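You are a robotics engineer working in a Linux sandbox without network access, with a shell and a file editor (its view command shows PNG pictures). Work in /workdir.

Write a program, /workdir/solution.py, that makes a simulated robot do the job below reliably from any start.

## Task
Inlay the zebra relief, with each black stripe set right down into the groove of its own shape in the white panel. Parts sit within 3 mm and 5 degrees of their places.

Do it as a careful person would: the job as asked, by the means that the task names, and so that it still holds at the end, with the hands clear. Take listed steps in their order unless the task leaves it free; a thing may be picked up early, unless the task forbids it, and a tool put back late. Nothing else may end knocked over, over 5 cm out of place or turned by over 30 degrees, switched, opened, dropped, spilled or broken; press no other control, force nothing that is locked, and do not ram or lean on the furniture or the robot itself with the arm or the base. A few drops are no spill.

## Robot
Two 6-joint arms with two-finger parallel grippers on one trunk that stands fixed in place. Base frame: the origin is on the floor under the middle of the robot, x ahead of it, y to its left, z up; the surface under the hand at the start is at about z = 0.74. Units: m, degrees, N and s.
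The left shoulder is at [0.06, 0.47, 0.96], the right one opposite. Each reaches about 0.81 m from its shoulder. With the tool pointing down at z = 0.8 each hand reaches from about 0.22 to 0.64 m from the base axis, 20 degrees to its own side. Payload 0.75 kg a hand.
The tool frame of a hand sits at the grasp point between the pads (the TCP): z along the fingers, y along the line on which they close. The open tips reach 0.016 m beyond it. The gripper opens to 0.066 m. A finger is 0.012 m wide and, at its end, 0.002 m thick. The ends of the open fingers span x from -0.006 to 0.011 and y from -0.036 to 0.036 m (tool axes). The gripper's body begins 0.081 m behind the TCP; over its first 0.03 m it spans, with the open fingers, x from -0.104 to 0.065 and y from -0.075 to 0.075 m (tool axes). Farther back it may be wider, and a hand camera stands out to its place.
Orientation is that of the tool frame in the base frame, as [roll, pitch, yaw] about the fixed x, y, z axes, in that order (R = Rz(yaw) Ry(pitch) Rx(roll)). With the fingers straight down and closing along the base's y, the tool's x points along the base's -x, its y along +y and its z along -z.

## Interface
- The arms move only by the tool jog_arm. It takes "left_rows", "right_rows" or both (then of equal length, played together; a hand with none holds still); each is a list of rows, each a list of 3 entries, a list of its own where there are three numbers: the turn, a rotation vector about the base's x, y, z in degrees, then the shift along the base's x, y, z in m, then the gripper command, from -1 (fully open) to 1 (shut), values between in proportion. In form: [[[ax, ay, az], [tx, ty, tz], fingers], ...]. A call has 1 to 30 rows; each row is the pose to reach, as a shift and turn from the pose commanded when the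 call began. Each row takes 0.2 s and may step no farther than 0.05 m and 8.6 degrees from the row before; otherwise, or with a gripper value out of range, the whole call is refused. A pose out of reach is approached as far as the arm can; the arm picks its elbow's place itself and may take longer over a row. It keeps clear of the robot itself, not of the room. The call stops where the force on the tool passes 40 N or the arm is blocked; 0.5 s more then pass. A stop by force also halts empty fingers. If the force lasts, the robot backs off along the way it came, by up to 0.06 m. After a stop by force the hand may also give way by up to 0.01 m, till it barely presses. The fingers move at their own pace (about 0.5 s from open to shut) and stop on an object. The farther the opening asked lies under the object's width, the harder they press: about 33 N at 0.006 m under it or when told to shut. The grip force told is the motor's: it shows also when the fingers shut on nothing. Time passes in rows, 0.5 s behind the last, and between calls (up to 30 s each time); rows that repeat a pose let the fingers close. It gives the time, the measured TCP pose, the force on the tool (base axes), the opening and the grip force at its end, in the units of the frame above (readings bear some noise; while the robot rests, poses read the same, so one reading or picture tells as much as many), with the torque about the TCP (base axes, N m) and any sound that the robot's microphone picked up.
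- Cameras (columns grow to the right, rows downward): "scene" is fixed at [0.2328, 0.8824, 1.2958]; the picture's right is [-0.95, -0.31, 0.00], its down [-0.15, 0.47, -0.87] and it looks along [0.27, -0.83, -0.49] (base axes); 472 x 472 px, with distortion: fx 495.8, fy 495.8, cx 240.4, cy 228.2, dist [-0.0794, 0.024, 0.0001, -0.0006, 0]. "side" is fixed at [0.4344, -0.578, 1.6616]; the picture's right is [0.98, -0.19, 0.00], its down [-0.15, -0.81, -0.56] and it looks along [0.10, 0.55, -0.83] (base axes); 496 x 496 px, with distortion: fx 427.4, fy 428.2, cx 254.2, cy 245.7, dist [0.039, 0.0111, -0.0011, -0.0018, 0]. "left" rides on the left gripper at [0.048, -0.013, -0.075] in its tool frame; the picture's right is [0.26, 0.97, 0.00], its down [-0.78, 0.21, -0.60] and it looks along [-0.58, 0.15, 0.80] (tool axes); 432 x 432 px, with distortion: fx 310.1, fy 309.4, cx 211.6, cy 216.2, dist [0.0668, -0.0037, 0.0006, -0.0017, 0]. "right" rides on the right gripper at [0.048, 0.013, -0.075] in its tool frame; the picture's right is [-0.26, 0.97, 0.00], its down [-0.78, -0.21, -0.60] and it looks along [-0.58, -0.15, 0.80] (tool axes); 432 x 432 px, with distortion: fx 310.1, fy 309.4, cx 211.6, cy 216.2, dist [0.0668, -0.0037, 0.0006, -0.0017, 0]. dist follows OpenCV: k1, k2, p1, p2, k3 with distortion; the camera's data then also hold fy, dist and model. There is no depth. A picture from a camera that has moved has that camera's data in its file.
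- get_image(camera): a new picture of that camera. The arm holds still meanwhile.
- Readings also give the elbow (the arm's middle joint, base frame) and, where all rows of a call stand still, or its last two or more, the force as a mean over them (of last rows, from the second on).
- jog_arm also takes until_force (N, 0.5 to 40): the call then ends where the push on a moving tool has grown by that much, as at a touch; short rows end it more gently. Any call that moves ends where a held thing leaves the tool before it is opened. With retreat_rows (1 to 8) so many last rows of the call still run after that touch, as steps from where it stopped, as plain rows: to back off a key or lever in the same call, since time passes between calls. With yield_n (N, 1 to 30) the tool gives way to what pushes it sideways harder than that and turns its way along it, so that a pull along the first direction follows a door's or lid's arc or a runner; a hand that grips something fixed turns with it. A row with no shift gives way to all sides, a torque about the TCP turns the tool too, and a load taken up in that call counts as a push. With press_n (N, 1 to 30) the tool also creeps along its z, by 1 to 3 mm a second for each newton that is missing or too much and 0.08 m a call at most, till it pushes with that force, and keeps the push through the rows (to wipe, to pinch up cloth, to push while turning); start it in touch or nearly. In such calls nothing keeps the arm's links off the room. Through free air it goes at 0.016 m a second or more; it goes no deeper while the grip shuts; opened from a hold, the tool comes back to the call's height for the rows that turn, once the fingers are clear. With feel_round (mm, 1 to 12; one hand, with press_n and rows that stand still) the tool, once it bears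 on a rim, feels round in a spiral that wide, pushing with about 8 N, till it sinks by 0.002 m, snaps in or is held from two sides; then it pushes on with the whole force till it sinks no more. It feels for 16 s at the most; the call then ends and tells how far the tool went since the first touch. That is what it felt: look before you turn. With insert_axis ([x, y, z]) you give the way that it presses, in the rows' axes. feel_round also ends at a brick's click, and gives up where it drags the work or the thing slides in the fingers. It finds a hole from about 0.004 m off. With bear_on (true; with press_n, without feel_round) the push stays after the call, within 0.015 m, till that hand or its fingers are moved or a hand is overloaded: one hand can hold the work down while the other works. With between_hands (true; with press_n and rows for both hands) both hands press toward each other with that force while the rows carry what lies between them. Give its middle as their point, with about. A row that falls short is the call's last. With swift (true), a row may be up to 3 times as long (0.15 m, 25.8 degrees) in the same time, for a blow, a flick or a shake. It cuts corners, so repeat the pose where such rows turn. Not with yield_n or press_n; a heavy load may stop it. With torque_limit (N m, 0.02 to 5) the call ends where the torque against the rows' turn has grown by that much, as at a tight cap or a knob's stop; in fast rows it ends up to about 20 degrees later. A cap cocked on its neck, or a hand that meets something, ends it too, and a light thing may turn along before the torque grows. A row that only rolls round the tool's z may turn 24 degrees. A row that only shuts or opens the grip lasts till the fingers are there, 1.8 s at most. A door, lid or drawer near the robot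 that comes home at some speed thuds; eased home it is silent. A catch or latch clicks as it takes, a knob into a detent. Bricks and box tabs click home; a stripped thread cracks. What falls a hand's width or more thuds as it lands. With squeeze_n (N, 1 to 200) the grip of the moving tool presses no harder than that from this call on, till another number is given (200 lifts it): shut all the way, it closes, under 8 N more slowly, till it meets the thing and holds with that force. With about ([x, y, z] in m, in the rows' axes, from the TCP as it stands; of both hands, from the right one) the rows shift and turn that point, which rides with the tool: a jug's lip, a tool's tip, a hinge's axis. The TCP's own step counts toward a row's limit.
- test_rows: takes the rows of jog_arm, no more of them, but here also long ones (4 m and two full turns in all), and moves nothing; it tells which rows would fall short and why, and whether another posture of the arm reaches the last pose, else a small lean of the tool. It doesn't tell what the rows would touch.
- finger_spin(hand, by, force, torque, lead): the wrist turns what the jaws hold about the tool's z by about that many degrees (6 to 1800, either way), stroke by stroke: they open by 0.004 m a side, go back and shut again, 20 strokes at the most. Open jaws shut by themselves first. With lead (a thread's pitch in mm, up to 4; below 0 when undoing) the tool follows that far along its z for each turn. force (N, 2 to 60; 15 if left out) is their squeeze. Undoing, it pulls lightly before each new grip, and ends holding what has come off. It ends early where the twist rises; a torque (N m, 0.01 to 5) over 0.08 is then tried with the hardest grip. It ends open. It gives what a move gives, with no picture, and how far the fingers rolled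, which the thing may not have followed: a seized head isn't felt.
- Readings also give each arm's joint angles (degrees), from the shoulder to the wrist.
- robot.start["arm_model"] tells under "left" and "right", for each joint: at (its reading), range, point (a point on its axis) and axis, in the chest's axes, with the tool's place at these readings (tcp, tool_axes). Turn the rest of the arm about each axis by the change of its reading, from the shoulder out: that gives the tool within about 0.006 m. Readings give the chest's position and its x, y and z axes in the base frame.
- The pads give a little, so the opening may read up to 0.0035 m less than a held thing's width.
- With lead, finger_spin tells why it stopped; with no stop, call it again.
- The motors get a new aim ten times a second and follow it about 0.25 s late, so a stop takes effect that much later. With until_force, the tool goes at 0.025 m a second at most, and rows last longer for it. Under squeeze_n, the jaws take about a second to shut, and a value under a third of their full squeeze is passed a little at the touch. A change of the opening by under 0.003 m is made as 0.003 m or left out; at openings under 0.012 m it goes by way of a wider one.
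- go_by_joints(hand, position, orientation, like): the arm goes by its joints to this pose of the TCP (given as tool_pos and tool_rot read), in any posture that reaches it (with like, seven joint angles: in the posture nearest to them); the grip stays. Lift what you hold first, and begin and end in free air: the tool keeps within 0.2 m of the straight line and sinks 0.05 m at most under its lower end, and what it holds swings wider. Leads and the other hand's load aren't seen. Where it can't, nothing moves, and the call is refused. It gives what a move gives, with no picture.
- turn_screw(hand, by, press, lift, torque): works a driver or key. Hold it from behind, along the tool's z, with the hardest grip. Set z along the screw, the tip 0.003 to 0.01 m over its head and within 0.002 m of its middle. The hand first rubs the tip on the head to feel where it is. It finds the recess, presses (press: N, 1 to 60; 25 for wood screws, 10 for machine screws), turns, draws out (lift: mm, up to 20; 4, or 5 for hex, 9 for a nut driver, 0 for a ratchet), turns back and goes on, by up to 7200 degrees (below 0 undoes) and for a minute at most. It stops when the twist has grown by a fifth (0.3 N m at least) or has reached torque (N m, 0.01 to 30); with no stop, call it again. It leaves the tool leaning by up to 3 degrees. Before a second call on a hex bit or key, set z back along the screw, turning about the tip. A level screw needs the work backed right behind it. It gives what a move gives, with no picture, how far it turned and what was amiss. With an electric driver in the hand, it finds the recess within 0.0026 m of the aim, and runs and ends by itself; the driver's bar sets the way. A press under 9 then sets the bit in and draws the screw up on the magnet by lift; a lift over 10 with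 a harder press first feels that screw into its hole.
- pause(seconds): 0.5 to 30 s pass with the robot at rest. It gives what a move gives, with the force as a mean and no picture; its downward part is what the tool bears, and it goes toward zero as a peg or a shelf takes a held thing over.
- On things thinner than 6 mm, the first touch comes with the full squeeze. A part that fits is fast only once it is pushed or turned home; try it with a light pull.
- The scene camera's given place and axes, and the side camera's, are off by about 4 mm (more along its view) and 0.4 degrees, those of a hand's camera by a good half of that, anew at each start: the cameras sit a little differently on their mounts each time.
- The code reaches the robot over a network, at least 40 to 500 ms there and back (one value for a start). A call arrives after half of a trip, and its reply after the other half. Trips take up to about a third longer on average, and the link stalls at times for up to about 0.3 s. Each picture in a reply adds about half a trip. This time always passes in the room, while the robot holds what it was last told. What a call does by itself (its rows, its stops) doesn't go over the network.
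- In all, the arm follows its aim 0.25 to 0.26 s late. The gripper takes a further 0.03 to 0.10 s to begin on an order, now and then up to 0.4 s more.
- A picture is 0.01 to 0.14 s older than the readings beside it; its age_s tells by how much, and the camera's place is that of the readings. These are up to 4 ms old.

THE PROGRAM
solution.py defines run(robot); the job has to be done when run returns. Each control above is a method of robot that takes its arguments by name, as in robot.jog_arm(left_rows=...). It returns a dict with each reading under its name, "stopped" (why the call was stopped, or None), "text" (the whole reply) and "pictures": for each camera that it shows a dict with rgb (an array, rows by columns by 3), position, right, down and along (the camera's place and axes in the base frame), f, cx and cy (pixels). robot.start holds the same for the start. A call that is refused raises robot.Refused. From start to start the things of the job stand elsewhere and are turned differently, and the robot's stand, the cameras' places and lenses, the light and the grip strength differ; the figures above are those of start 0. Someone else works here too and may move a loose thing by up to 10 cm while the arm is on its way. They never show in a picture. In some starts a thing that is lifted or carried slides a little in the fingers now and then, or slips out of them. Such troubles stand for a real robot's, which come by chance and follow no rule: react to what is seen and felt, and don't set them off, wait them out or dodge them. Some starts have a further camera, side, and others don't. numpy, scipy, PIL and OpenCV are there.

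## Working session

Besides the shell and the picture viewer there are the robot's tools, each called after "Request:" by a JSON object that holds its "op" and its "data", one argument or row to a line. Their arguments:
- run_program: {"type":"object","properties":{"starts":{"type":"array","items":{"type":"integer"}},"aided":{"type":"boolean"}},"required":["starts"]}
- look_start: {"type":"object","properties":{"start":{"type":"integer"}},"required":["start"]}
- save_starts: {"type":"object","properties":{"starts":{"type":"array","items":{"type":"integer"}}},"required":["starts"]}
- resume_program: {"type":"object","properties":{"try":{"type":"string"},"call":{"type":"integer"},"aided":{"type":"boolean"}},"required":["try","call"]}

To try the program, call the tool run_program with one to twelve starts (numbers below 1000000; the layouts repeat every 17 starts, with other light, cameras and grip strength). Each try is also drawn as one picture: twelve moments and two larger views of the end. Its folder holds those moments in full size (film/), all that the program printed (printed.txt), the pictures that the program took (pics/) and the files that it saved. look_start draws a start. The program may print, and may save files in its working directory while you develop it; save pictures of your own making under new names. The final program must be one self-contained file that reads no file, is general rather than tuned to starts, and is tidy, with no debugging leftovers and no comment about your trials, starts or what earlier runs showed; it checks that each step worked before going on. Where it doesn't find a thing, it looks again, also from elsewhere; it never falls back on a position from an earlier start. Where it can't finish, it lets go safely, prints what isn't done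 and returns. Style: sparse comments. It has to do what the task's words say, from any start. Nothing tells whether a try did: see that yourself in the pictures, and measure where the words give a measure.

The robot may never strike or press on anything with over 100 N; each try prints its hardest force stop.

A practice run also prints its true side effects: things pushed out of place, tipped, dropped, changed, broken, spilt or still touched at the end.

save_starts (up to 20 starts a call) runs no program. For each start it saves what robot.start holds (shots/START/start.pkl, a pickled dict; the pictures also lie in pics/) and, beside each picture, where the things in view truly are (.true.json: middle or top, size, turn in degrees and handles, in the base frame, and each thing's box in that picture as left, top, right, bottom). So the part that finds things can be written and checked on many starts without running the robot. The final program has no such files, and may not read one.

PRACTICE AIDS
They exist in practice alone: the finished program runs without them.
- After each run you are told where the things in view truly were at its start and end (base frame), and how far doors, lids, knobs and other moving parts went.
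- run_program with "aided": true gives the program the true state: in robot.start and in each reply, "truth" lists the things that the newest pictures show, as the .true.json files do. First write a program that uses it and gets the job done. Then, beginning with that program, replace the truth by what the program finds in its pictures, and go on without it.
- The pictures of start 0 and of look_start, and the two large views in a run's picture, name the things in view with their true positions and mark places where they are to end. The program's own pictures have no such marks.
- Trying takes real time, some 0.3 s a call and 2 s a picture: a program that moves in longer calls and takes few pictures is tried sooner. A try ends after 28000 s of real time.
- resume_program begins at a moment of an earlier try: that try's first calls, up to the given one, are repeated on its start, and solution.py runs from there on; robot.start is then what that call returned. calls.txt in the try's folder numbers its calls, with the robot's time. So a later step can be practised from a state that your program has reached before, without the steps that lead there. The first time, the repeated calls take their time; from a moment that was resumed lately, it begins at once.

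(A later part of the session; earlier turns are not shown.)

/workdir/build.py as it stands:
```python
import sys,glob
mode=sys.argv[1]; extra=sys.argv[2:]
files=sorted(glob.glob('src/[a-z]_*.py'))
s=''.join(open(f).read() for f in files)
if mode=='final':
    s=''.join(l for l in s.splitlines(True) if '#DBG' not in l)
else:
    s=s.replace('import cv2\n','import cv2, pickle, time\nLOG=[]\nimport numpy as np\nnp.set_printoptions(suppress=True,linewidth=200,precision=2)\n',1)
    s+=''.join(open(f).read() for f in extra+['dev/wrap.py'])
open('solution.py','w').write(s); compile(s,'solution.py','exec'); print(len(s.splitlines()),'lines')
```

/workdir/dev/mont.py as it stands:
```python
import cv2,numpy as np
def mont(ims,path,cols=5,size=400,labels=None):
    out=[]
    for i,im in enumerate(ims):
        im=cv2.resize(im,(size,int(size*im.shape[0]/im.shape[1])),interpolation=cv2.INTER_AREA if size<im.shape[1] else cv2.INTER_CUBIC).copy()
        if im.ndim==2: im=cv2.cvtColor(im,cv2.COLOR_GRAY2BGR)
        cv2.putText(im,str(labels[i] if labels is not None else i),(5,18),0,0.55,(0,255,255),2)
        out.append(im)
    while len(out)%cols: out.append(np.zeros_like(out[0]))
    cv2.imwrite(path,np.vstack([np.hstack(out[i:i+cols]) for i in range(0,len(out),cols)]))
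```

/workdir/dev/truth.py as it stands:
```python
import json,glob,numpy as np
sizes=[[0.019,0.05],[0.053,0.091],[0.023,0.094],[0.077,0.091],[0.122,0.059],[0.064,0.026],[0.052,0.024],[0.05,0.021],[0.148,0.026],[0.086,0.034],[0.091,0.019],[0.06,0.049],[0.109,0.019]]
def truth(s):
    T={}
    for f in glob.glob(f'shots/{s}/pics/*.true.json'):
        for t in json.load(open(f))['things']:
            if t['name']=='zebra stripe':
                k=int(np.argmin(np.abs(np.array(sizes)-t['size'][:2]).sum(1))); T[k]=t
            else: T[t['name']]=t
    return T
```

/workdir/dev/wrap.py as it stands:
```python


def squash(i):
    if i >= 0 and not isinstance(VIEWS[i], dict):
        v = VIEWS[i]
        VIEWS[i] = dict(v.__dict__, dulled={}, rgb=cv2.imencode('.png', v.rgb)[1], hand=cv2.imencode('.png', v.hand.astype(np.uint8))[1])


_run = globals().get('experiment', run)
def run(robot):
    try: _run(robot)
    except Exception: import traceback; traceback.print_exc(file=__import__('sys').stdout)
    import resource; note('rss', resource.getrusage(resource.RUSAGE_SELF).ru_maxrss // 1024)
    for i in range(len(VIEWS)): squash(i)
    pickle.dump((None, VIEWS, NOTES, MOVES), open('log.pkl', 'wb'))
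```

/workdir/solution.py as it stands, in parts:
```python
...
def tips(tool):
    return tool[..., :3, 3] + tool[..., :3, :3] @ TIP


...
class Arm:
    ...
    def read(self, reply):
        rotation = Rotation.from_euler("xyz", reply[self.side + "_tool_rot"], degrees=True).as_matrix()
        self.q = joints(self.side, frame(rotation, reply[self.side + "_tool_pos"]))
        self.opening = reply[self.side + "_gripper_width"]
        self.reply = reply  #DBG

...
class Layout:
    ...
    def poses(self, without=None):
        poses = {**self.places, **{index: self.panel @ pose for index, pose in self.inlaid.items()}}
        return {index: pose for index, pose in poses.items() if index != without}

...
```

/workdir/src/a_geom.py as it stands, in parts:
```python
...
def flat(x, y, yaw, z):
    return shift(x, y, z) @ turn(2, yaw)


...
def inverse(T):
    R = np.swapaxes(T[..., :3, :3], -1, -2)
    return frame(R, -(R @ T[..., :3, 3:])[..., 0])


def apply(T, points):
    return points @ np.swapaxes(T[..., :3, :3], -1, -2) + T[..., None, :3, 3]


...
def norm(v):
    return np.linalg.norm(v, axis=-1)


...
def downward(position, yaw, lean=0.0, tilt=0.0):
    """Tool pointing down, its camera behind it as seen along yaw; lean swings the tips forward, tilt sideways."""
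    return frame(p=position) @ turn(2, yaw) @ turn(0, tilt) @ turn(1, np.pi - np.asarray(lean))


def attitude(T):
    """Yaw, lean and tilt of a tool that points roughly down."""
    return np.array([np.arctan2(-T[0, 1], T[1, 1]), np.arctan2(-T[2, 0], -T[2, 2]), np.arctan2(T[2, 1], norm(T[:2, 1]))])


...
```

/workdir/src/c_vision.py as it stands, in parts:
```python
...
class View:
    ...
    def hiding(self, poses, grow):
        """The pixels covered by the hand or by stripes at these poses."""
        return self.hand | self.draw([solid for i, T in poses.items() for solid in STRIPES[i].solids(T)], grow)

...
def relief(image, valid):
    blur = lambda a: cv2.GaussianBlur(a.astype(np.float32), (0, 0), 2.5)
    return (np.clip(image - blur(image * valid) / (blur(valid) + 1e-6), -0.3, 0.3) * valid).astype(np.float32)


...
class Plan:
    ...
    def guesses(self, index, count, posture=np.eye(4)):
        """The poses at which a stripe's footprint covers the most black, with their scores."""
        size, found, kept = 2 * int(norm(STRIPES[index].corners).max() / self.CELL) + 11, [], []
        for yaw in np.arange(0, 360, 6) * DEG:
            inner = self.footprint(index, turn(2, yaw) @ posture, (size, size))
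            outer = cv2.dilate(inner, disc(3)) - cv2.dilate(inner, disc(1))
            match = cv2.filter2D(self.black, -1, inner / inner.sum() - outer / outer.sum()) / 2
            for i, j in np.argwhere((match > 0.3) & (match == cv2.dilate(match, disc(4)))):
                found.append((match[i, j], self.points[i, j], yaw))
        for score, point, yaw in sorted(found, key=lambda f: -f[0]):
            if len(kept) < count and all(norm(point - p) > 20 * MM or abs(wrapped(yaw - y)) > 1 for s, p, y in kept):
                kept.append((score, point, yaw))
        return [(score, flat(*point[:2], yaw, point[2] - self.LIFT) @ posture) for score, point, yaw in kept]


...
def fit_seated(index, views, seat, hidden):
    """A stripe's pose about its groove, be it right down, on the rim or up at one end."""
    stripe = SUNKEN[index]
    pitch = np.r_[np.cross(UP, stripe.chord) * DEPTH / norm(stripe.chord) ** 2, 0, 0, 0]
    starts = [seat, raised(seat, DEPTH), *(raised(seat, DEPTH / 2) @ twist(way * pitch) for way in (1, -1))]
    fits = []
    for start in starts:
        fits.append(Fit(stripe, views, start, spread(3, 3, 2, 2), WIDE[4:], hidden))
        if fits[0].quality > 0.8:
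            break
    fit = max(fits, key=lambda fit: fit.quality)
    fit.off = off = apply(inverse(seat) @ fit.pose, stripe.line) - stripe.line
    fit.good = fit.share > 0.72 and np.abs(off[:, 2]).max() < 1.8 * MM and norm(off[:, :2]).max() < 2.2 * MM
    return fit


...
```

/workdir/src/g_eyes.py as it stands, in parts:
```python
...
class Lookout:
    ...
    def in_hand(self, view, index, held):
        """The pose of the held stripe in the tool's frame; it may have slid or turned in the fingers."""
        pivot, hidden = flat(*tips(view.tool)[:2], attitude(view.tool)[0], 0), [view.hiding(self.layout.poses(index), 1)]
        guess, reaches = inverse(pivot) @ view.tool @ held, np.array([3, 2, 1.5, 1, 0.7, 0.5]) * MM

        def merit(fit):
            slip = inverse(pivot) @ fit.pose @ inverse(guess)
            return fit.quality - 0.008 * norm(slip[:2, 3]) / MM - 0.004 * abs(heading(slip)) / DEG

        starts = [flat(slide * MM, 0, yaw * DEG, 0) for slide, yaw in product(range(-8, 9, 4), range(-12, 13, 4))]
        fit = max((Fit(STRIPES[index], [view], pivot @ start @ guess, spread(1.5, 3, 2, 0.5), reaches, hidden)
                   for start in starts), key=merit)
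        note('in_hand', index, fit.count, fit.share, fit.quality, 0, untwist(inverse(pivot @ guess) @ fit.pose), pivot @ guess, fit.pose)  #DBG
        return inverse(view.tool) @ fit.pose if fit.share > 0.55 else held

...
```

Request:
{"op": "run_program", "data": {
  "starts": [203,204,206,210,211,212]
}}

```text
start 203: the program ran to its end; ended at 1068 s after 606 calls; force stops 0; side effects: none; picture: runs/022_start203/film.png
truly, at the start (base frame, m): zebra stripe middle [0.651, 0.27, 0.749], turned -5.0 degrees; zebra stripe middle [0.491, 0.279, 0.749], turned 17.0 degrees; zebra stripe middle [0.647, -0.254, 0.749], turned 14.0 degrees; zebra stripe middle [0.677, 0.413, 0.749], turned -42.0 degrees; zebra stripe middle [0.357, -0.236, 0.749], turned -131.0 degrees; zebra stripe middle [0.51, -0.166, 0.749], turned 121.0 degrees; zebra stripe middle [0.596, -0.369, 0.749], turned 141.0 degrees; zebra stripe middle [0.439, 0.275, 0.749], turned 78.0 degrees; zebra stripe middle [0.369, 0.339, 0.749], turned 70.0 degrees; zebra stripe middle [0.558, 0.402, 0.749], turned 65.0 degrees; zebra stripe middle [0.376, -0.064, 0.749], turned -66.0 degrees; zebra stripe middle [0.67, -0.164, 0.749], turned 0.0 degrees; zebra stripe middle [0.455, -0.288, 0.749], turned 94.0 degrees; grooved panel middle [0.542, 0.055, 0.751], turned -90.0 degrees; zebra leaflet middle [0.784, 0.095, 0.873], turned -89.0 degrees
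truly, at the end (base frame, m): zebra stripe middle [0.601, 0.182, 0.766], turned -89.0 degrees; zebra stripe middle [0.581, 0.161, 0.766], turned -88.0 degrees; zebra stripe middle [0.582, 0.109, 0.766], turned -88.0 degrees; zebra stripe middle [0.585, 0.048, 0.766], turned -88.0 degrees; zebra stripe middle [0.605, -0.012, 0.766], turned -88.0 degrees; zebra stripe middle [0.625, -0.022, 0.766], turned -88.0 degrees; zebra stripe middle [0.558, -0.05, 0.766], turned -89.0 degrees; zebra stripe middle [0.508, 0.16, 0.766], turned -88.0 degrees; zebra stripe middle [0.518, -0.003, 0.766], turned -88.0 degrees; zebra stripe middle [0.479, 0.141, 0.766], turned -88.0 degrees; zebra stripe middle [0.478, 0.028, 0.766], turned -88.0 degrees; zebra stripe middle [0.465, -0.048, 0.766], turned -88.0 degrees; zebra stripe middle [0.444, 0.091, 0.766], turned -88.0 degrees; flower heart middle [0.362, -0.505, 0.747], turned -90.0 degrees; small petal ring middle [0.432, -0.5, 0.744], turned -90.0 degrees; flower heart middle [0.362, -0.585, 0.747], turned -90.0 degrees
Setback: stripe 1 doesn't sit in its groove.
Setback: stripe 7 doesn't sit in its groove.
All the stripes are inlaid.

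start 204: the program ran to its end; ended at 1066 s after 619 calls; force stops 0; side effects: none; picture: runs/022_start204/film.png
truly, at the start (base frame, m): zebra stripe middle [0.624, 0.298, 0.749], turned -145.0 degrees; zebra stripe middle [0.484, 0.285, 0.749], turned 12.0 degrees; zebra stripe middle [0.569, -0.213, 0.749], turned -11.0 degrees; zebra stripe middle [0.555, 0.407, 0.749], turned -41.0 degrees; zebra stripe middle [0.336, -0.221, 0.749], turned -133.0 degrees; zebra stripe middle [0.494, -0.322, 0.749], turned 113.0 degrees; zebra stripe middle [0.721, -0.372, 0.749], turned -32.0 degrees; zebra stripe middle [0.351, 0.18, 0.749], turned 79.0 degrees; zebra stripe middle [0.354, 0.364, 0.749], turned -129.0 degrees; zebra stripe middle [0.453, 0.421, 0.749], turned 96.0 degrees; zebra stripe middle [0.505, -0.177, 0.749], turned -65.0 degrees; zebra stripe middle [0.673, -0.16, 0.749], turned -84.0 degrees; zebra stripe middle [0.397, -0.375, 0.749], turned -165.0 degrees; grooved panel middle [0.542, 0.055, 0.751], turned -90.0 degrees
truly, at the end (base frame, m): zebra stripe middle [0.597, 0.18, 0.766], turned -88.0 degrees; zebra stripe middle [0.577, 0.16, 0.766], turned -88.0 degrees; zebra stripe middle [0.577, 0.108, 0.766], turned -88.0 degrees; zebra stripe middle [0.58, 0.046, 0.766], turned -88.0 degrees; zebra stripe middle [0.6, -0.014, 0.766], turned -88.0 degrees; zebra stripe middle [0.62, -0.023, 0.766], turned -89.0 degrees; zebra stripe middle [0.553, -0.049, 0.766], turned -88.0 degrees; zebra stripe middle [0.504, 0.16, 0.766], turned -87.0 degrees; zebra stripe middle [0.513, -0.004, 0.766], turned -88.0 degrees; zebra stripe middle [0.475, 0.141, 0.766], turned -88.0 degrees; zebra stripe middle [0.473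, 0.029, 0.766], turned -88.0 degrees; zebra stripe middle [0.46, -0.049, 0.766], turned -88.0 degrees; zebra stripe middle [0.44, 0.09, 0.766], turned -88.0 degrees; flower heart middle [0.362, -0.505, 0.747], turned -90.0 degrees; small petal ring middle [0.432, -0.5, 0.744], turned -90.0 degrees; flower heart middle [0.362, -0.585, 0.747], turned -90.0 degrees
Setback: stripe 2 doesn't sit in its groove.
All the stripes are inlaid.

start 206: the program ran to its end; ended at 849 s after 510 calls; force stops 0; side effects: none; picture: runs/022_start206/film.png
truly, at the start (base frame, m): zebra stripe middle [0.643, 0.275, 0.749], turned -25.0 degrees; zebra stripe middle [0.496, 0.299, 0.749], turned -4.0 degrees; zebra stripe middle [0.572, -0.237, 0.749], turned -3.0 degrees; zebra stripe middle [0.604, 0.379, 0.749], turned -13.0 degrees; zebra stripe middle [0.348, -0.218, 0.749], turned 103.0 degrees; zebra stripe middle [0.498, -0.256, 0.749], turned 72.0 degrees; zebra stripe middle [0.648, -0.291, 0.749], turned -97.0 degrees; zebra stripe middle [0.384, 0.238, 0.749], turned 95.0 degrees; zebra stripe middle [0.349, 0.368, 0.749], turned 93.0 degrees; zebra stripe middle [0.459, 0.428, 0.749], turned -77.0 degrees; zebra stripe middle [0.468, -0.17, 0.749], turned 159.0 degrees; zebra stripe middle [0.639, -0.175, 0.749], turned 29.0 degrees; zebra stripe middle [0.44, -0.373, 0.749], turned -86.0 degrees; grooved panel middle [0.542, 0.055, 0.751], turned -90.0 degrees
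truly, at the end (base frame, m): zebra stripe middle [0.599, 0.175, 0.766], turned -89.0 degrees; zebra stripe middle [0.579, 0.155, 0.766], turned -88.0 degrees; zebra stripe middle [0.578, 0.103, 0.766], turned -88.0 degrees; zebra stripe middle [0.582, 0.042, 0.766], turned -89.0 degrees; zebra stripe middle [0.6, -0.019, 0.766], turned -89.0 degrees; zebra stripe middle [0.621, -0.029, 0.766], turned -89.0 degrees; zebra stripe middle [0.553, -0.056, 0.766], turned -89.0 degrees; zebra stripe middle [0.506, 0.154, 0.766], turned -89.0 degrees; zebra stripe middle [0.514, -0.008, 0.766], turned -89.0 degrees; zebra stripe middle [0.478, 0.136, 0.766], turned -89.0 degrees; zebra stripe middle [0.475, 0.024, 0.766], turned -89.0 degrees; zebra stripe middle [0.46, -0.053, 0.766], turned -89.0 degrees; zebra stripe middle [0.442, 0.086, 0.766], turned -89.0 degrees; flower heart middle [0.362, -0.505, 0.747], turned -90.0 degrees; small petal ring middle [0.432, -0.5, 0.744], turned -90.0 degrees; flower heart middle [0.362, -0.585, 0.747], turned -90.0 degrees
Setback: stripe 0 isn't where it was.
All the stripes are inlaid.

start 210: the program ran to its end; ended at 1069 s after 578 calls; force stops 0; side effects: none; picture: runs/022_start210/film.png
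truly, at the start (base frame, m): zebra stripe middle [0.6, 0.266, 0.749], turned 147.0 degrees; zebra stripe middle [0.52, 0.346, 0.749], turned -2.0 degrees; zebra stripe middle [0.611, -0.244, 0.749], turned -168.0 degrees; zebra stripe middle [0.661, 0.365, 0.749], turned 79.0 degrees; zebra stripe middle [0.372, -0.2, 0.749], turned 1.0 degrees; zebra stripe middle [0.527, -0.262, 0.749], turned 87.0 degrees; zebra stripe middle [0.697, -0.392, 0.749], turned -39.0 degrees; zebra stripe middle [0.394, 0.256, 0.749], turned 90.0 degrees; zebra stripe middle [0.335, 0.389, 0.749], turned 106.0 degrees; zebra stripe middle [0.423, 0.398, 0.749], turned 103.0 degrees; zebra stripe middle [0.367, -0.049, 0.749], turned -90.0 degrees; zebra stripe middle [0.635, -0.144, 0.749], turned -18.0 degrees; zebra stripe middle [0.339, -0.346, 0.749], turned -80.0 degrees; grooved panel middle [0.542, 0.055, 0.751], turned -90.0 degrees
truly, at the end (base frame, m): zebra stripe middle [0.597, 0.176, 0.766], turned -88.0 degrees; zebra stripe middle [0.577, 0.156, 0.766], turned -88.0 degrees; zebra stripe middle [0.579, 0.104, 0.766], turned -87.0 degrees; zebra stripe middle [0.582, 0.043, 0.766], turned -88.0 degrees; zebra stripe middle [0.603, -0.017, 0.766], turned -88.0 degrees; zebra stripe middle [0.623, -0.027, 0.766], turned -88.0 degrees; zebra stripe middle [0.556, -0.054, 0.766], turned -88.0 degrees; zebra stripe middle [0.505, 0.154, 0.766], turned -87.0 degrees; zebra stripe middle [0.516, -0.009, 0.766], turned -88.0 degrees; zebra stripe middle [0.477, 0.135, 0.766], turned -88.0 degrees; zebra stripe middle [0.475, 0.022, 0.766], turned -88.0 degrees; zebra stripe middle [0.464, -0.054, 0.766], turned -88.0 degrees; zebra stripe middle [0.442, 0.085, 0.766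], turned -88.0 degrees; flower heart middle [0.362, -0.505, 0.747], turned -90.0 degrees; small petal ring middle [0.432, -0.5, 0.744], turned -90.0 degrees; flower heart middle [0.362, -0.585, 0.747], turned -90.0 degrees
Setback: stripe 4 doesn't sit in its groove.
Setback: stripe 6 doesn't sit in its groove.
All the stripes are inlaid.

start 211: the program ran to its end; ended at 897 s after 527 calls; force stops 0; side effects: none; picture: runs/022_start211/film.png
truly, at the start (base frame, m): zebra stripe middle [0.592, 0.24, 0.749], turned 80.0 degrees; zebra stripe middle [0.489, 0.29, 0.749], turned 14.0 degrees; zebra stripe middle [0.645, -0.242, 0.749], turned -24.0 degrees; zebra stripe middle [0.653, 0.335, 0.749], turned -10.0 degrees; zebra stripe middle [0.362, -0.181, 0.749], turned -95.0 degrees; zebra stripe middle [0.51, -0.33, 0.749], turned 98.0 degrees; zebra stripe middle [0.571, -0.366, 0.749], turned 92.0 degrees; zebra stripe middle [0.43, 0.32, 0.749], turned 81.0 degrees; zebra stripe middle [0.362, 0.319, 0.749], turned -98.0 degrees; zebra stripe middle [0.516, 0.405, 0.749], turned -124.0 degrees; zebra stripe middle [0.508, -0.2, 0.749], turned -94.0 degrees; zebra stripe middle [0.607, -0.142, 0.749], turned 6.0 degrees; zebra stripe middle [0.459, -0.233, 0.749], turned 88.0 degrees; grooved panel middle [0.542, 0.055, 0.751], turned -90.0 degrees; zebra leaflet middle [0.795, 0.049, 0.873], turned -92.0 degrees
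truly, at the end (base frame, m): zebra stripe middle [0.599, 0.176, 0.766], turned -88.0 degrees; zebra stripe middle [0.579, 0.156, 0.766], turned -89.0 degrees; zebra stripe middle [0.579, 0.103, 0.766], turned -89.0 degrees; zebra stripe middle [0.582, 0.042, 0.766], turned -88.0 degrees; zebra stripe middle [0.601, -0.018, 0.766], turned -89.0 degrees; zebra stripe middle [0.621, -0.028, 0.766], turned -88.0 degrees; zebra stripe middle [0.554, -0.055, 0.766], turned -88.0 degrees; zebra stripe middle [0.507, 0.154, 0.766], turned -88.0 degrees; zebra stripe middle [0.515, -0.008, 0.766], turned -89.0 degrees; zebra stripe middle [0.478, 0.136, 0.766], turned -89.0 degrees; zebra stripe middle [0.474, 0.024, 0.766], turned -89.0 degrees; zebra stripe middle [0.461, -0.052, 0.766], turned -89.0 degrees; zebra stripe middle [0.442, 0.086, 0.766], turned -89.0 degrees; flower heart middle [0.362, -0.505, 0.747], turned -90.0 degrees; small petal ring middle [0.432, -0.5, 0.744], turned -90.0 degrees; flower heart middle [0.362, -0.585, 0.747], turned -90.0 degrees
Setback: the fingers didn't get hold of stripe 3.
Setback: stripe 10 doesn't sit in its groove.
All the stripes are inlaid.

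start 212: the program ran to its end; ended at 782 s after 482 calls; force stops 0; side effects: none; picture: runs/022_start212/film.png
truly, at the start (base frame, m): zebra stripe middle [0.575, 0.26, 0.749], turned 141.0 degrees; zebra stripe middle [0.446, 0.295, 0.749], turned 11.0 degrees; zebra stripe middle [0.499, -0.195, 0.749], turned 6.0 degrees; zebra stripe middle [0.565, 0.386, 0.749], turned -35.0 degrees; zebra stripe middle [0.321, -0.235, 0.749], turned 94.0 degrees; zebra stripe middle [0.355, -0.41, 0.749], turned 114.0 degrees; zebra stripe middle [0.664, -0.387, 0.749], turned -60.0 degrees; zebra stripe middle [0.326, 0.241, 0.749], turned 54.0 degrees; zebra stripe middle [0.313, 0.36, 0.749], turned -117.0 degrees; zebra stripe middle [0.432, 0.426, 0.749], turned 102.0 degrees; zebra stripe middle [0.438, -0.227, 0.749], turned -97.0 degrees; zebra stripe middle [0.613, -0.2, 0.749], turned -112.0 degrees; zebra stripe middle [0.389, -0.24, 0.749], turned 96.0 degrees; grooved panel middle [0.492, 0.055, 0.751], turned -90.0 degrees
truly, at the end (base frame, m): zebra stripe middle [0.554, 0.176, 0.766], turned -90.0 degrees; zebra stripe middle [0.532, 0.157, 0.766], turned -90.0 degrees; zebra stripe middle [0.532, 0.104, 0.766], turned -89.0 degrees; zebra stripe middle [0.532, 0.043, 0.766], turned -89.0 degrees; zebra stripe middle [0.551, -0.018, 0.766], turned -90.0 degrees; zebra stripe middle [0.571, -0.029, 0.766], turned -90.0 degrees; zebra stripe middle [0.503, -0.053, 0.766], turned -90.0 degrees; zebra stripe middle [0.461, 0.157, 0.766], turned -90.0 degrees; zebra stripe middle [0.465, -0.005, 0.766], turned -90.0 degrees; zebra stripe middle [0.431, 0.139, 0.766], turned -90.0 degrees; zebra stripe middle [0.426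, 0.027, 0.766], turned -90.0 degrees; zebra stripe middle [0.41, -0.049, 0.766], turned -90.0 degrees; zebra stripe middle [0.394, 0.09, 0.766], turned -90.0 degrees; flower heart middle [0.312, -0.505, 0.747], turned -90.0 degrees; small petal ring middle [0.382, -0.5, 0.744], turned -90.0 degrees; flower heart middle [0.312, -0.585, 0.747], turned -90.0 degrees
All the stripes are inlaid.
```

```bash
cd /workdir && cat dev/base.py dev/notes.py dev/an1.py dev/show.py; for r in 203 204 206 210 211 212; do echo == $r; python dev/notes.py 022_start$r 0 9999 2>/dev/null | grep -E "rss|trouble|STOP"; done
```

```text
import sys,time,pickle,os,glob,json; sys.path.insert(0,'dev')
exec(''.join(open(f).read() for f in sorted(glob.glob('src/[a-z]_*.py'))))
from mont import mont
from truth import truth
np.set_printoptions(suppress=True,linewidth=220,precision=2)
def mount(side):
    s=SIGN[side]; R=np.array([[-.256*s,.967,0],[-.776,-.205*s,-.596],[-.576,-.153*s,.803]]).T; u,_,v=np.linalg.svd(R)
    return frame(u@v,[.0477,.0127*s,-.0751])
def calviews(run):
    f=f'dev/cv_{run}.pkl'
    P,log=pickle.load(open(f'runs/{run}/log.pkl','rb')); D=pickle.load(open('dev/k1.pkl','rb')); V=[]
    for side in SIGN:
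        c=Calibration(side,mount(side)); c.learn([(joints(side,o['read']),o['P']@o['cam']) for o in D[run,side]])
        for l in log:
            if l['kind']=='pic' and l['side']==side:
                v=View(l['pic']); v.q=joints(side,v.pose@inverse(mount(side))); t=c.tool(v.q); v.pose=t@c.mount; v.side=side
                v.hand=v.draw([apply(t,f) for f in fingers(0.066)],5); V.append(v)
    return shift(*P),V
def truepose(t,k):
    return flat(*t['centre'][:2],(t['yaw']+90)*DEG,TABLE)@shift(*-(GROOVES[k].max(0)+GROOVES[k].min(0))/2)
U=np.array([DEG]*3+[MM]*3)
def mk(d):
    v=View.__new__(View); v.__dict__.update(d); v.dulled={}
    if v.rgb.ndim<3: v.rgb=cv2.imdecode(v.rgb,1); v.hand=cv2.imdecode(v.hand,0)>0
    v.rgb=v.rgb.astype(np.uint8); v.bleed=d.get('bleed',.2); return v
def load(run):
    L=pickle.load(open(f'runs/{run}/log.pkl','rb')); return L[0],[mk(d) for d in L[1]],*L[2:]
def bgr(v,g=1): return (255*(v.rgb/255)**g).astype(np.uint8)[...,::-1].copy()
def trueplaces(s,P):
    T=truth(s%17); D=P@inverse(shift(*T['grooved panel']['centre'][:2],PANEL_TOP))
    return {k:D@truepose(T[k],k)@shift(*STRIPES[k].centre) for k in range(13)}
def overlay(v,poses,Z=3,size=130,centre=None,g=.7):
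    im=cv2.resize(bgr(v,g),None,fx=Z,fy=Z,interpolation=cv2.INTER_CUBIC)
    for (m,T),col in zip(poses,[(0,0,255),(0,255,0),(255,0,255),(0,255,255)]*5):
        for q in v.project(apply(T,m.outline(v,T)[0])): cv2.circle(im,tuple(np.round((q+.5)*Z-.5).astype(int)),1,col,-1)
    if size is None: return im
    c=v.project(poses[0][1][:3,3] if centre is None else centre); c=np.clip(c-size/2,0,432-size).astype(int)
    return im[int(c[1]*Z):int((c[1]+size)*Z),int(c[0]*Z):int((c[0]+size)*Z)]

def survey(s):
    f=f'/tmp/sv{s}.pkl'
    P,V,vals=load(f'012_start{s}'); st=pickle.load(open(f'shots/{s}/start.pkl','rb'))
    class R: start=st
    A={}
    for side in SIGN:
        a=A[side]=Arm(R,side); S=[]
        if os.path.exists(f): a.model.adopt(pickle.load(open(f,'rb'))[side])
        else:
          for v in V:
            if v.side==side:
                g=track_panel(v,P,rough=True)
                if g.good: S.append(sighting(v,g))
          a.model.learn(S,P)
    pickle.dump({k:a.model.values for k,a in A.items()},open(f,'wb'))
    return P,[A[v.side].place(v) for v in V],A

SIZES=np.array([[0.019,0.05],[0.053,0.091],[0.023,0.094],[0.077,0.091],[0.122,0.059],[0.064,0.026],[0.052,0.024],[0.05,0.021],[0.148,0.026],[0.086,0.034],[0.091,0.019],[0.06,0.049],[0.109,0.019]])
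def vtruth(v):
    T={}
    for t in v.truth or []:
        if t['name']=='zebra stripe': T[int(np.argmin(np.abs(SIZES-t['size'][:2]).sum(1)))]=t
        else: T[t['name']]=t
    return T
def tpose(t,k): return raised(truepose(t,k)@shift(*STRIPES[k].centre),t['centre'][2]-.009-TABLE)
import sys,pickle,numpy as np
np.set_printoptions(suppress=True,linewidth=220,precision=1)
MM=.001; DEG=np.pi/180; U=np.array([DEG]*3+[MM]*3)
def f(v): return ' '.join(f'{x:.1f}' for x in np.ravel(v))
def xy(T): return f"({T[0,3]:.3f},{T[1,3]:.3f},{T[2,3]:.3f},{np.arctan2(T[1,0],T[0,0])/DEG:.0f})"
def fmt(n):
    t,v,k,*a=n
    if k=='cal': s=f'{a[0]} n{a[1]} miss {a[2]:.2f} seat {f(a[3][9:12]/MM)}'
    elif k=='found': s=' '.join(f'{i}:{q}'+(xy(T) if len(a[0])<4 else '') for i,(q,T) in sorted(a[0].items()))
    elif k=='fallen': s=f'{a[0]} '+(f'q{a[1][0]:.2f} n{a[1][1]} {xy(a[1][2])} tilt {np.arccos(a[1][2][2,2])/DEG:.0f}' if a[1] else 'none')
    elif k=='find_panel': s=f'n{a[0]} {a[1]:.2f} {xy(a[2])}'
    elif k=='track': s=f'{a[0]} n{a[1]} {a[2]:.2f} [{f(a[3]/U)}]'
    elif k=='in_hand': s=f'{a[0]} n{a[1]} {a[2]:.2f} q{a[3]:.2f} x{a[4]} [{f(a[5]/U)}]'
    elif k=='seat': s=f'{a[0]} n{a[1]} {a[2]:.2f} q{a[3]:.2f} z {a[4]/MM:.1f} {a[5]/MM:.1f} xy {a[6]/MM:.1f}'
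    elif k=='sight': s=f'{a[0]} q{a[1]:.2f} [{f((a[2]/U)[2:])}]'
    elif k=='grasp': s=f'[{f(a[1]/MM)}] gap {a[2]/MM:.0f}'
    elif k=='shut': s=f'{a[1]/MM:.1f}/{a[2]/MM:.1f} [{f(a[3]/MM)}]'
    elif k=='feel': s=f'[{f(a[0]/MM)}]'
    elif k=='set_down': s=f'[{f(a[1]/MM)}]'
    elif k=='hover': s=f'[{f(a[0]/MM)}]'
    elif k=='tap': s=f'[{f(a[0]/MM)}] r[{f(a[1]/DEG)}] F{np.linalg.norm(a[2]):.0f}'
    elif k=='job': s=f'{a[0]} {a[1]} cost {a[2]:.1f} lean/tilt {f(a[3][1:]/DEG)} '+('' if a[4] is None else 'rest '+xy(a[4]))
    elif k in('shove0','shove1'): s=f'[{f(a[0]/MM)}] F[{f(a[1])}]'
    else: s=' '.join(f(x) if isinstance(x,np.ndarray) else (f'{x:.3f}' if isinstance(x,float) else str(x)) for x in a)
    return (f'\n{t:.0f}s v{v} ' if k in('job','cal','found','find_panel','trouble') else f' | v{v} ' if k in('track','sight','seat') else ' | ')+k+' '+s
if __name__=='__main__':
    N=pickle.load(open(f'runs/{sys.argv[1]}/log.pkl','rb'))[2]
    t0,t1=(float(sys.argv[2]),float(sys.argv[3])) if len(sys.argv)>3 else (0,1e9)
    skip=set(sys.argv[4].split(',')) if len(sys.argv)>4 else set()
    print(''.join(fmt(n) for n in N if t0<=n[0]<=t1 and n[2] not in skip))
from base import *
# per inlay: feel, taps, seat
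for run in sys.argv[1:]:
    N=pickle.load(open(f'runs/{run}/log.pkl','rb'))[2]; o=''
    for t,v,k,*a in N:
        if k=='job': o+=f'  {a[0]}{a[1][0]}'+('R' if a[4] is not None else ':')
        if k=='feel': o+=f'f{a[0][2]/MM:.1f}'
        if k=='tap': o+=f'/{a[0][2]/MM:.1f}'
        if k=='trouble': o+='!'
        if k=='STOP': o+='S'
    print(run[4:],o)
from base import *
run=sys.argv[1]; P,V,N,M=load(run); idx=[int(a) for a in sys.argv[2:]]
mont([bgr(V[i-1],.75) for i in idx],'view/t.png',min(4,len(idx)),400,[f'v{i}' for i in idx])
== 203
219s v34 trouble 1 stripe 1 doesn't sit in its groove
537s v65 trouble 7 stripe 7 doesn't sit in its groove
1065s v118 find_panel n543 0.99 (0.537,0.054,0.762,2) | rss 198
== 204
484s v57 trouble 2 stripe 2 doesn't sit in its groove
1063s v117 find_panel n518 0.99 (0.532,0.059,0.762,2) | rss 221
== 206
302s v45 trouble 0 stripe 0 isn't where it was | fallen 0 q0.87 n186 (0.678,0.326,0.741,69) tilt 2
845s v110 find_panel n538 0.99 (0.531,0.043,0.762,1) | rss 200
== 210
297s v42 trouble 4 stripe 4 doesn't sit in its groove
682s v75 trouble 6 stripe 6 doesn't sit in its groove
1066s v116 find_panel n545 1.00 (0.534,0.055,0.762,2) | rss 210
== 211
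274s v42 trouble 3 the fingers didn't get hold of stripe 3 | fallen 3 q0.87 n390 (0.639,0.416,0.740,82) tilt 0
647s v84 trouble 10 stripe 10 doesn't sit in its groove
893s v113 find_panel n553 1.00 (0.538,0.061,0.761,2) | rss 195
== 212
779s v103 find_panel n535 0.99 (0.489,0.052,0.761,0) | rss 214
```

View /workdir/runs/022_start210/film.png

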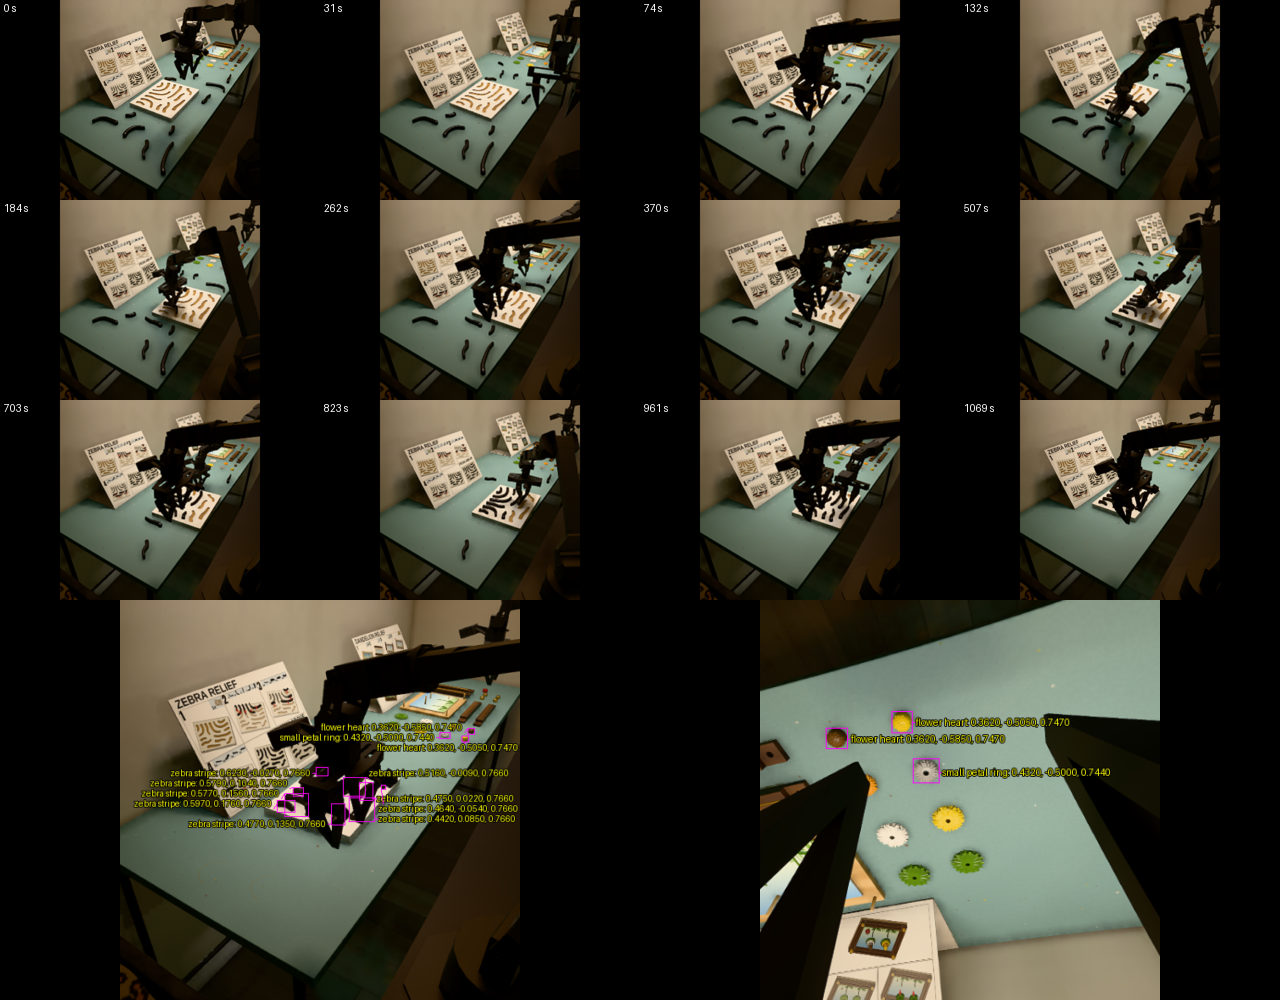

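```bash
cd /workdir && python dev/notes.py 022_start203 170 290 hover,grasp; python dev/notes.py 022_start203 500 600 hover,grasp; python dev/notes.py 022_start204 430 560 hover,grasp;  python dev/notes.py 022_start210 250 360 hover,grasp; python dev/notes.py 022_start210 640 760 hover,grasp; python dev/notes.py 022_start211 600 720 hover,grasp
```

```text
 | v29 track 1 n130 1.00 [0.0 -0.0 -0.0 0.2 -0.3 -0.2] | feel [2.8 -2.9 0.5] | in_hand 1 n75 0.91 q0.79 x0 [1.0 -0.2 0.0 -0.6 0.7 0.1] | v30 track 1 n130 0.98 [0.0 0.0 -0.0 -0.3 0.3 -0.0] | tap [-0.0 0.4 1.5] r[-0.1 -0.2 0.3] F12 | tap [-0.1 0.5 1.6] r[0.1 -0.1 0.5] F11 | tap [1.2 -0.5 1.5] r[0.1 -0.2 -0.2] F12 | v31 track 1 n139 0.99 [0.0 -0.0 0.1 0.0 0.3 0.2] | feel [3.4 -1.8 0.9] | in_hand 1 n70 0.85 q0.69 x0 [0.2 1.1 -0.5 -0.1 0.1 0.3] | v32 track 1 n126 0.98 [0.0 0.0 -0.0 0.1 -0.2 0.1] | tap [0.8 -0.5 -0.2] r[0.2 -0.0 0.2] F18 | v34 track 1 n515 0.96 [-0.2 -0.0 -0.0 0.0 0.1 0.2] | v34 seat 1 n140 0.96 q0.81 z 2.8 0.5 xy 1.1
219s v34 trouble 1 stripe 1 doesn't sit in its groove
219s v34 job 1 left cost 5.5 lean/tilt 0.0 0.0 rest (0.470,0.337,0.740,150) | shut 12.5/12.7 [-0.6 0.4 -0.7] | set_down [1.6 -0.6 0.8]
244s v34 job 1 left cost 1.5 lean/tilt 12.0 0.0  | v35 sight 1 q0.83 [0.6 0.9 0.2 0.1] | shut 12.5/12.7 [2.7 -1.7 1.5] | v36 track 1 n152 1.00 [0.0 -0.1 0.1 0.7 1.2 -0.1] | feel [1.7 -2.6 -0.6] | in_hand 1 n80 0.99 q0.80 x0 [1.0 -0.8 1.4 -1.2 1.1 -0.3] | v37 track 1 n139 0.97 [0.1 -0.0 -0.0 -0.1 -0.1 0.2] | tap [3.1 -2.9 4.2] r[0.1 -0.8 -0.1] F9 | tap [0.8 0.0 -0.8] r[-0.1 -0.2 -0.1] F13 | v39 track 1 n521 1.00 [-0.0 -0.0 0.0 -0.1 0.3 -0.2] | v39 seat 1 n139 0.99 q0.88 z 0.6 -0.5 xy 0.7
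289s v39 job 0 left cost 4.6 lean/tilt -18.0 0.0 
 | shut 13.1/13.0 [1.0 0.9 0.5] | v62 track 7 n303 0.99 [0.0 -0.1 0.0 -0.0 -0.0 -0.1] | feel [1.4 -1.0 0.4] | in_hand 7 n41 0.93 q0.73 x0 [-0.2 0.3 1.0 0.2 0.6 -0.1] | v63 track 7 n247 0.98 [-0.0 -0.0 -0.0 -0.1 -0.3 -0.1] | tap [0.5 -1.0 1.5] r[-0.2 -0.6 0.1] F10 | tap [0.7 -0.1 1.3] r[-0.2 -0.3 0.0] F11 | v65 track 7 n1037 0.98 [0.1 -0.0 0.0 -0.1 0.3 0.0] | v65 seat 7 n77 0.87 q0.77 z 2.3 -1.4 xy 1.1
537s v65 trouble 7 stripe 7 doesn't sit in its groove
537s v65 job 7 left cost 5.1 lean/tilt 0.0 -0.0 rest (0.410,0.257,0.740,90) | shut 11.8/11.5 [-0.6 -1.1 -0.8] | set_down [1.7 -0.8 1.2]
567s v65 job 7 left cost 0.7 lean/tilt 0.0 0.0  | v66 sight 7 q0.75 [-1.4 0.3 -1.0 0.2] | shut 12.8/13.0 [0.5 0.3 0.6] | v67 track 7 n162 1.00 [-0.0 -0.0 0.1 -0.6 0.3 -0.1] | feel [2.4 -1.7 0.3] | in_hand 7 n44 1.00 q0.88 x0 [0.3 0.5 0.5 -0.5 -0.5 0.1] | v68 track 7 n133 1.00 [-0.0 -0.0 -0.0 -0.1 -0.0 -0.1] | tap [-0.0 -0.0 0.1] r[0.1 0.0 0.0] F11
 | tap [2.3 -2.9 4.6] r[0.6 -0.5 0.0] F12 | tap [3.1 -1.1 3.1] r[-0.1 -0.7 0.3] F19 | tap [1.0 -0.3 3.8] r[0.2 -0.5 -0.4] F9 | v54 track 2 n167 0.98 [-0.0 0.1 -0.1 0.6 -0.7 0.2] | feel [1.5 -0.3 -0.4] | in_hand 2 n37 0.82 q0.66 x0 [-0.2 -0.4 -0.2 0.2 -0.1 -0.0] | v55 track 2 n131 0.98 [-0.0 0.1 -0.0 -0.0 -0.1 0.3] | tap [0.7 -0.3 3.0] r[0.0 -0.4 -0.2] F15 | tap [1.4 -1.7 4.2] r[0.4 -0.3 -0.1] F10 | tap [1.7 -1.3 2.5] r[0.4 -0.6 -0.0] F7 | v57 track 2 n805 0.99 [0.0 -0.0 0.1 0.0 -0.1 0.2] | v57 seat 2 n113 0.88 q0.81 z 5.5 0.3 xy 2.9
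484s v57 trouble 2 stripe 2 doesn't sit in its groove
484s v57 job 2 left cost 5.5 lean/tilt 0.0 0.0 rest (0.468,0.276,0.740,-150) | shut 12.4/12.3 [-0.1 -0.0 -0.9] | set_down [0.1 -0.3 -0.2]
512s v57 job 2 left cost 0.5 lean/tilt 0.0 0.0  | v58 sight 2 q0.80 [0.1 0.5 0.3 -0.1] | shut 11.9/12.3 [0.2 -1.3 -0.5] | v59 track 2 n112 1.00 [0.0 -0.0 -0.1 0.2 0.2 0.1] | feel [3.6 -3.5 0.9] | in_hand 2 n62 0.87 q0.67 x0 [-0.3 -0.2 -0.4 -0.0 -0.0 0.2] | v60 track 2 n71 1.00 [0.0 0.0 0.1 0.0 -0.1 0.0] | tap [0.9 -0.9 3.1] r[-0.2 -0.4 -0.3] F9 | tap [0.1 -0.5 -0.4] r[0.2 -0.1 0.1] F9
 | v38 sight 4 q0.80 [0.3 -0.0 -0.1 0.2] | shut 13.7/13.4 [-1.8 -1.1 -1.9] | v39 track 4 n210 1.00 [0.0 0.0 0.0 0.1 0.2 -0.1] | feel [0.7 1.1 0.4] | in_hand 4 n64 1.00 q0.88 x0 [0.1 -0.2 -0.2 0.1 -0.5 0.2] | v40 track 4 n222 1.00 [0.0 -0.0 -0.0 0.2 -0.2 -0.0] | tap [0.0 0.4 1.4] r[0.5 -0.2 0.3] F9 | v42 track 4 n764 1.00 [-0.0 0.1 0.0 -0.2 0.2 -0.2] | v42 seat 4 n158 0.99 q0.91 z 5.0 0.7 xy 1.1
297s v42 trouble 4 stripe 4 doesn't sit in its groove
297s v42 job 4 right cost 15.0 lean/tilt -6.0 0.0 rest (0.424,-0.162,0.740,-120) | shut 14.1/13.9 [0.8 -0.5 -1.3] | set_down [0.4 -1.2 0.4]
325s v42 job 4 right cost 4.1 lean/tilt 18.0 0.0  | v43 sight 4 q0.79 [-1.9 2.0 -0.8 0.1] | shut 13.7/13.4 [0.4 0.3 0.9] | v44 track 4 n217 1.00 [-0.0 0.0 -0.0 0.2 0.0 -0.2] | feel [1.6 0.5 0.3] | in_hand 4 n66 1.00 q0.88 x0 [-0.2 -0.1 -0.6 0.1 -0.1 0.2] | v45 track 4 n242 1.00 [0.0 -0.0 -0.0 0.1 -0.1 -0.0]
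 | v71 sight 6 q0.83 [0.6 -0.2 0.2 -0.1] | shut 13.3/13.0 [0.9 -0.1 2.0] | v72 track 6 n156 1.00 [0.1 -0.0 0.1 0.1 0.2 -0.1] | feel [-0.3 0.1 -0.9] | in_hand 6 n43 0.96 q0.85 x0 [-0.1 0.8 -0.1 0.2 -0.0 -0.1] | v73 track 6 n114 1.00 [-0.0 -0.0 -0.0 -0.1 -0.0 0.1] | tap [0.0 1.0 1.3] r[-0.5 0.3 0.0] F6 | v75 track 6 n541 0.98 [0.0 0.0 -0.0 0.1 -0.0 -0.3] | v75 seat 6 n82 0.98 q0.85 z 5.6 0.2 xy 2.0
682s v75 trouble 6 stripe 6 doesn't sit in its groove
682s v75 job 6 right cost 5.7 lean/tilt 0.0 0.0 rest (0.444,-0.142,0.740,60) | shut 12.9/13.0 [-0.8 0.5 -0.3] | set_down [-0.9 -0.4 -0.4]
705s v75 job 6 right cost 1.5 lean/tilt 6.0 0.0  | v76 sight 6 q0.85 [-0.5 0.2 -0.4 0.3] | shut 14.8/14.6 [-1.8 -0.6 -1.3] | v77 track 6 n281 1.00 [-0.0 0.0 -0.1 -0.2 -0.1 -0.2] | feel [0.3 1.5 0.2] | in_hand 6 n38 1.00 q0.83 x0 [-0.2 0.1 0.6 -0.2 0.2 -0.0] | v78 track 6 n289 0.99 [0.0 -0.0 -0.0 0.1 -0.1 -0.3] | tap [0.4 0.1 0.5] r[0.1 0.1 0.1] F10 | v80 track 6 n814 0.97 [0.0 0.0 0.0 -0.1 0.1 -0.1] | v80 seat 6 n76 0.99 q0.92 z 0.3 0.1 xy 0.3
745s v80 job 5 right cost 6.4 lean/tilt 24.0 0.0  | v81 sight 5 q0.74 [0.3 0.2 -0.6 -0.1] | shut 13.7/13.5 [0.6 0.0 0.5]
 | tap [0.7 1.7 4.5] r[0.4 -0.6 -0.1] F10 | tap [0.4 1.7 4.1] r[0.2 -0.6 -0.1] F23 | tap [0.2 1.2 2.4] r[-0.2 -0.4 0.2] F10 | v81 track 10 n158 0.98 [-0.1 -0.2 0.0 -0.1 -0.4 0.3] | feel [-0.2 0.9 0.2] | in_hand 10 n57 0.93 q0.75 x0 [-0.1 -0.6 0.3 0.1 0.3 0.2] | v82 track 10 n141 1.00 [-0.1 -0.1 -0.0 0.2 0.3 0.5] | tap [-0.3 -0.3 2.4] r[-0.1 -0.4 0.0] F16 | tap [0.8 1.7 1.9] r[0.2 -0.2 -0.1] F14 | v84 track 10 n600 0.99 [-0.0 0.0 -0.0 -0.1 -0.5 0.3] | v84 seat 10 n115 0.99 q0.92 z 5.5 0.5 xy 3.3
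647s v84 trouble 10 stripe 10 doesn't sit in its groove
647s v84 job 10 left cost 5.5 lean/tilt 0.0 0.0 rest (0.418,0.279,0.740,90) | shut 13.0/13.1 [0.4 -0.1 -0.3] | set_down [-0.3 -0.4 0.5]
683s v84 job 9 left cost 0.2 lean/tilt -6.0 0.0  | v85 sight 9 q0.72 [0.1 -0.1 0.2 0.1] | shut 12.8/12.8 [2.0 -0.1 -0.5] | v86 track 9 n182 0.97 [0.0 -0.0 -0.1 0.7 0.4 -0.2] | feel [-0.3 -0.1 0.2] | in_hand 9 n64 0.98 q0.82 x0 [-0.5 0.1 -2.2 0.1 1.7 0.3] | v87 track 9 n136 0.97 [0.0 -0.0 -0.0 -0.0 -0.1 0.0] | tap [-0.4 0.6 0.1] r[0.1 -0.2 -0.3] F10 | v89 track 9 n792 0.99 [0.1 -0.0 0.0 -0.0 0.0 0.2] | v89 seat 9 n118 0.98 q0.84 z 0.3 0.1 xy 0.9
718s v89 job 10 left cost 1.1 lean/tilt 6.0 0.0 
```

```bash
cd /workdir && python build.py final && grep -n "DBG\|note(\|pickle\|open(\|truth\|QUALITY\|VIEWS\|MOVES" solution.py; awk 'length>120{print FILENAME": "FNR": "length}' solution.py; python -m pyflakes solution.py 2>&1 | head; python - <<'E'
import ast,re,collections
s=open('solution.py').read(); t=ast.parse(s)
names=collections.Counter(re.findall(r'[A-Za-z_]\w*',s))
defs=set()
for n in ast.walk(t):
    if isinstance(n,(ast.FunctionDef,ast.ClassDef)): defs.add(n.name)
    elif isinstance(n,ast.Name) and isinstance(n.ctx,ast.Store): defs.add(n.id)
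    elif isinstance(n,ast.Attribute) and isinstance(n.ctx,ast.Store): defs.add(n.attr)
    elif isinstance(n,ast.arg): defs.add(n.arg)
    elif isinstance(n,ast.alias): defs.add(n.asname or n.name)
print('once:',[d for d in defs if names[d]==1])
for f in ast.walk(t):
    if isinstance(f,ast.FunctionDef):
        st={n.id for n in ast.walk(f) if isinstance(n,ast.Name) and isinstance(n.ctx,ast.Store)}|{a.arg for a in f.args.args}
        ld={n.id for n in ast.walk(f) if isinstance(n,ast.Name) and isinstance(n.ctx,ast.Load)}
        u=st-ld-{'_','self'}
        if u: print(f.name,u)
at={n.attr for n in ast.walk(t) if isinstance(n,ast.Attribute) and isinstance(n.ctx,ast.Store)}-{n.attr for n in ast.walk(t) if isinstance(n,ast.Attribute) and isinstance(n.ctx,ast.Load)}
print('attrs never read',at)
E
head -20 solution.py
```

```text
1527 lines
solution.py: 84: 121
solution.py: 1193: 121
python3.13: No module named pyflakes
once: ['run', 'ndimage']
guesses {'s'}
attrs never read {'off'}
from collections import Counter, namedtuple
from itertools import product

import cv2
import numpy as np
from scipy import ndimage, optimize
from scipy.spatial import cKDTree
from scipy.spatial.transform import Rotation

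MM = 0.001
DEG = np.pi / 180
UP = np.array([0.0, 0.0, 1.0])
TABLE = 0.74
CRUISE = TABLE + 0.065


# ---------------------------------------------------------------- geometry

def frame(R=np.eye(3), p=(0, 0, 0)):
    R, p = np.asarray(R, float), np.asarray(p, float)
```

```bash
cd /workdir && python - <<'E'
import re
def sub(f,a,b):
    s=open(f).read(); assert s.count(a)==1,(f,a,s.count(a)); open(f,'w').write(s.replace(a,b))
sub('src/a_geom.py','from scipy import ndimage, optimize','from scipy import optimize')
sub('src/a_geom.py','from collections import Counter','''"""Inlays the zebra relief.

The hand cameras calibrate both arms on the panel and tell the stripes apart by their outlines. The panel is drawn
within reach, each stripe is tapped down into its groove and checked by sight, and the panel is pushed back.
"""
from collections import Counter''')
sub('src/a_geom.py','''    return np.array([np.arctan2(-T[0, 1], T[1, 1]), np.arctan2(-T[2, 0], -T[2, 2]), np.arctan2(T[2, 1], norm(T[:2, 1]))])''',
'''    return np.arctan2([-T[0, 1], -T[2, 0], T[2, 1]], [T[1, 1], -T[2, 2], norm(T[:2, 1])])''')
sub('src/g_eyes.py','''        pivot, hidden = flat(*tips(view.tool)[:2], attitude(view.tool)[0], 0), [view.hiding(self.layout.poses(index), 1)]
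''','''        pivot = flat(*tips(view.tool)[:2], attitude(view.tool)[0], 0)
        hidden = [view.hiding(self.layout.poses(index), 1)]
''')
sub('src/c_vision.py','''    fit.off = off = apply(inverse(seat) @ fit.pose, stripe.line) - stripe.line
''','''    off = apply(inverse(seat) @ fit.pose, stripe.line) - stripe.line
    fit.off = off  #DBG
''')
sub('src/c_vision.py','for s, p, y in kept','for _, p, y in kept')
E
grep -n ndimage dev/base.py dev/mont.py; python build.py dbg; python - <<'E'
import importlib.util,numpy as np
sp=importlib.util.spec_from_file_location('s','/workdir/solution.py'); m=importlib.util.module_from_spec(sp); sp.loader.exec_module(m)
print(m.attitude(m.downward([0,0,0],.3,.2,-.1)))
E
```

```text
1584 lines
[ 0.3  0.2 -0.1]
```

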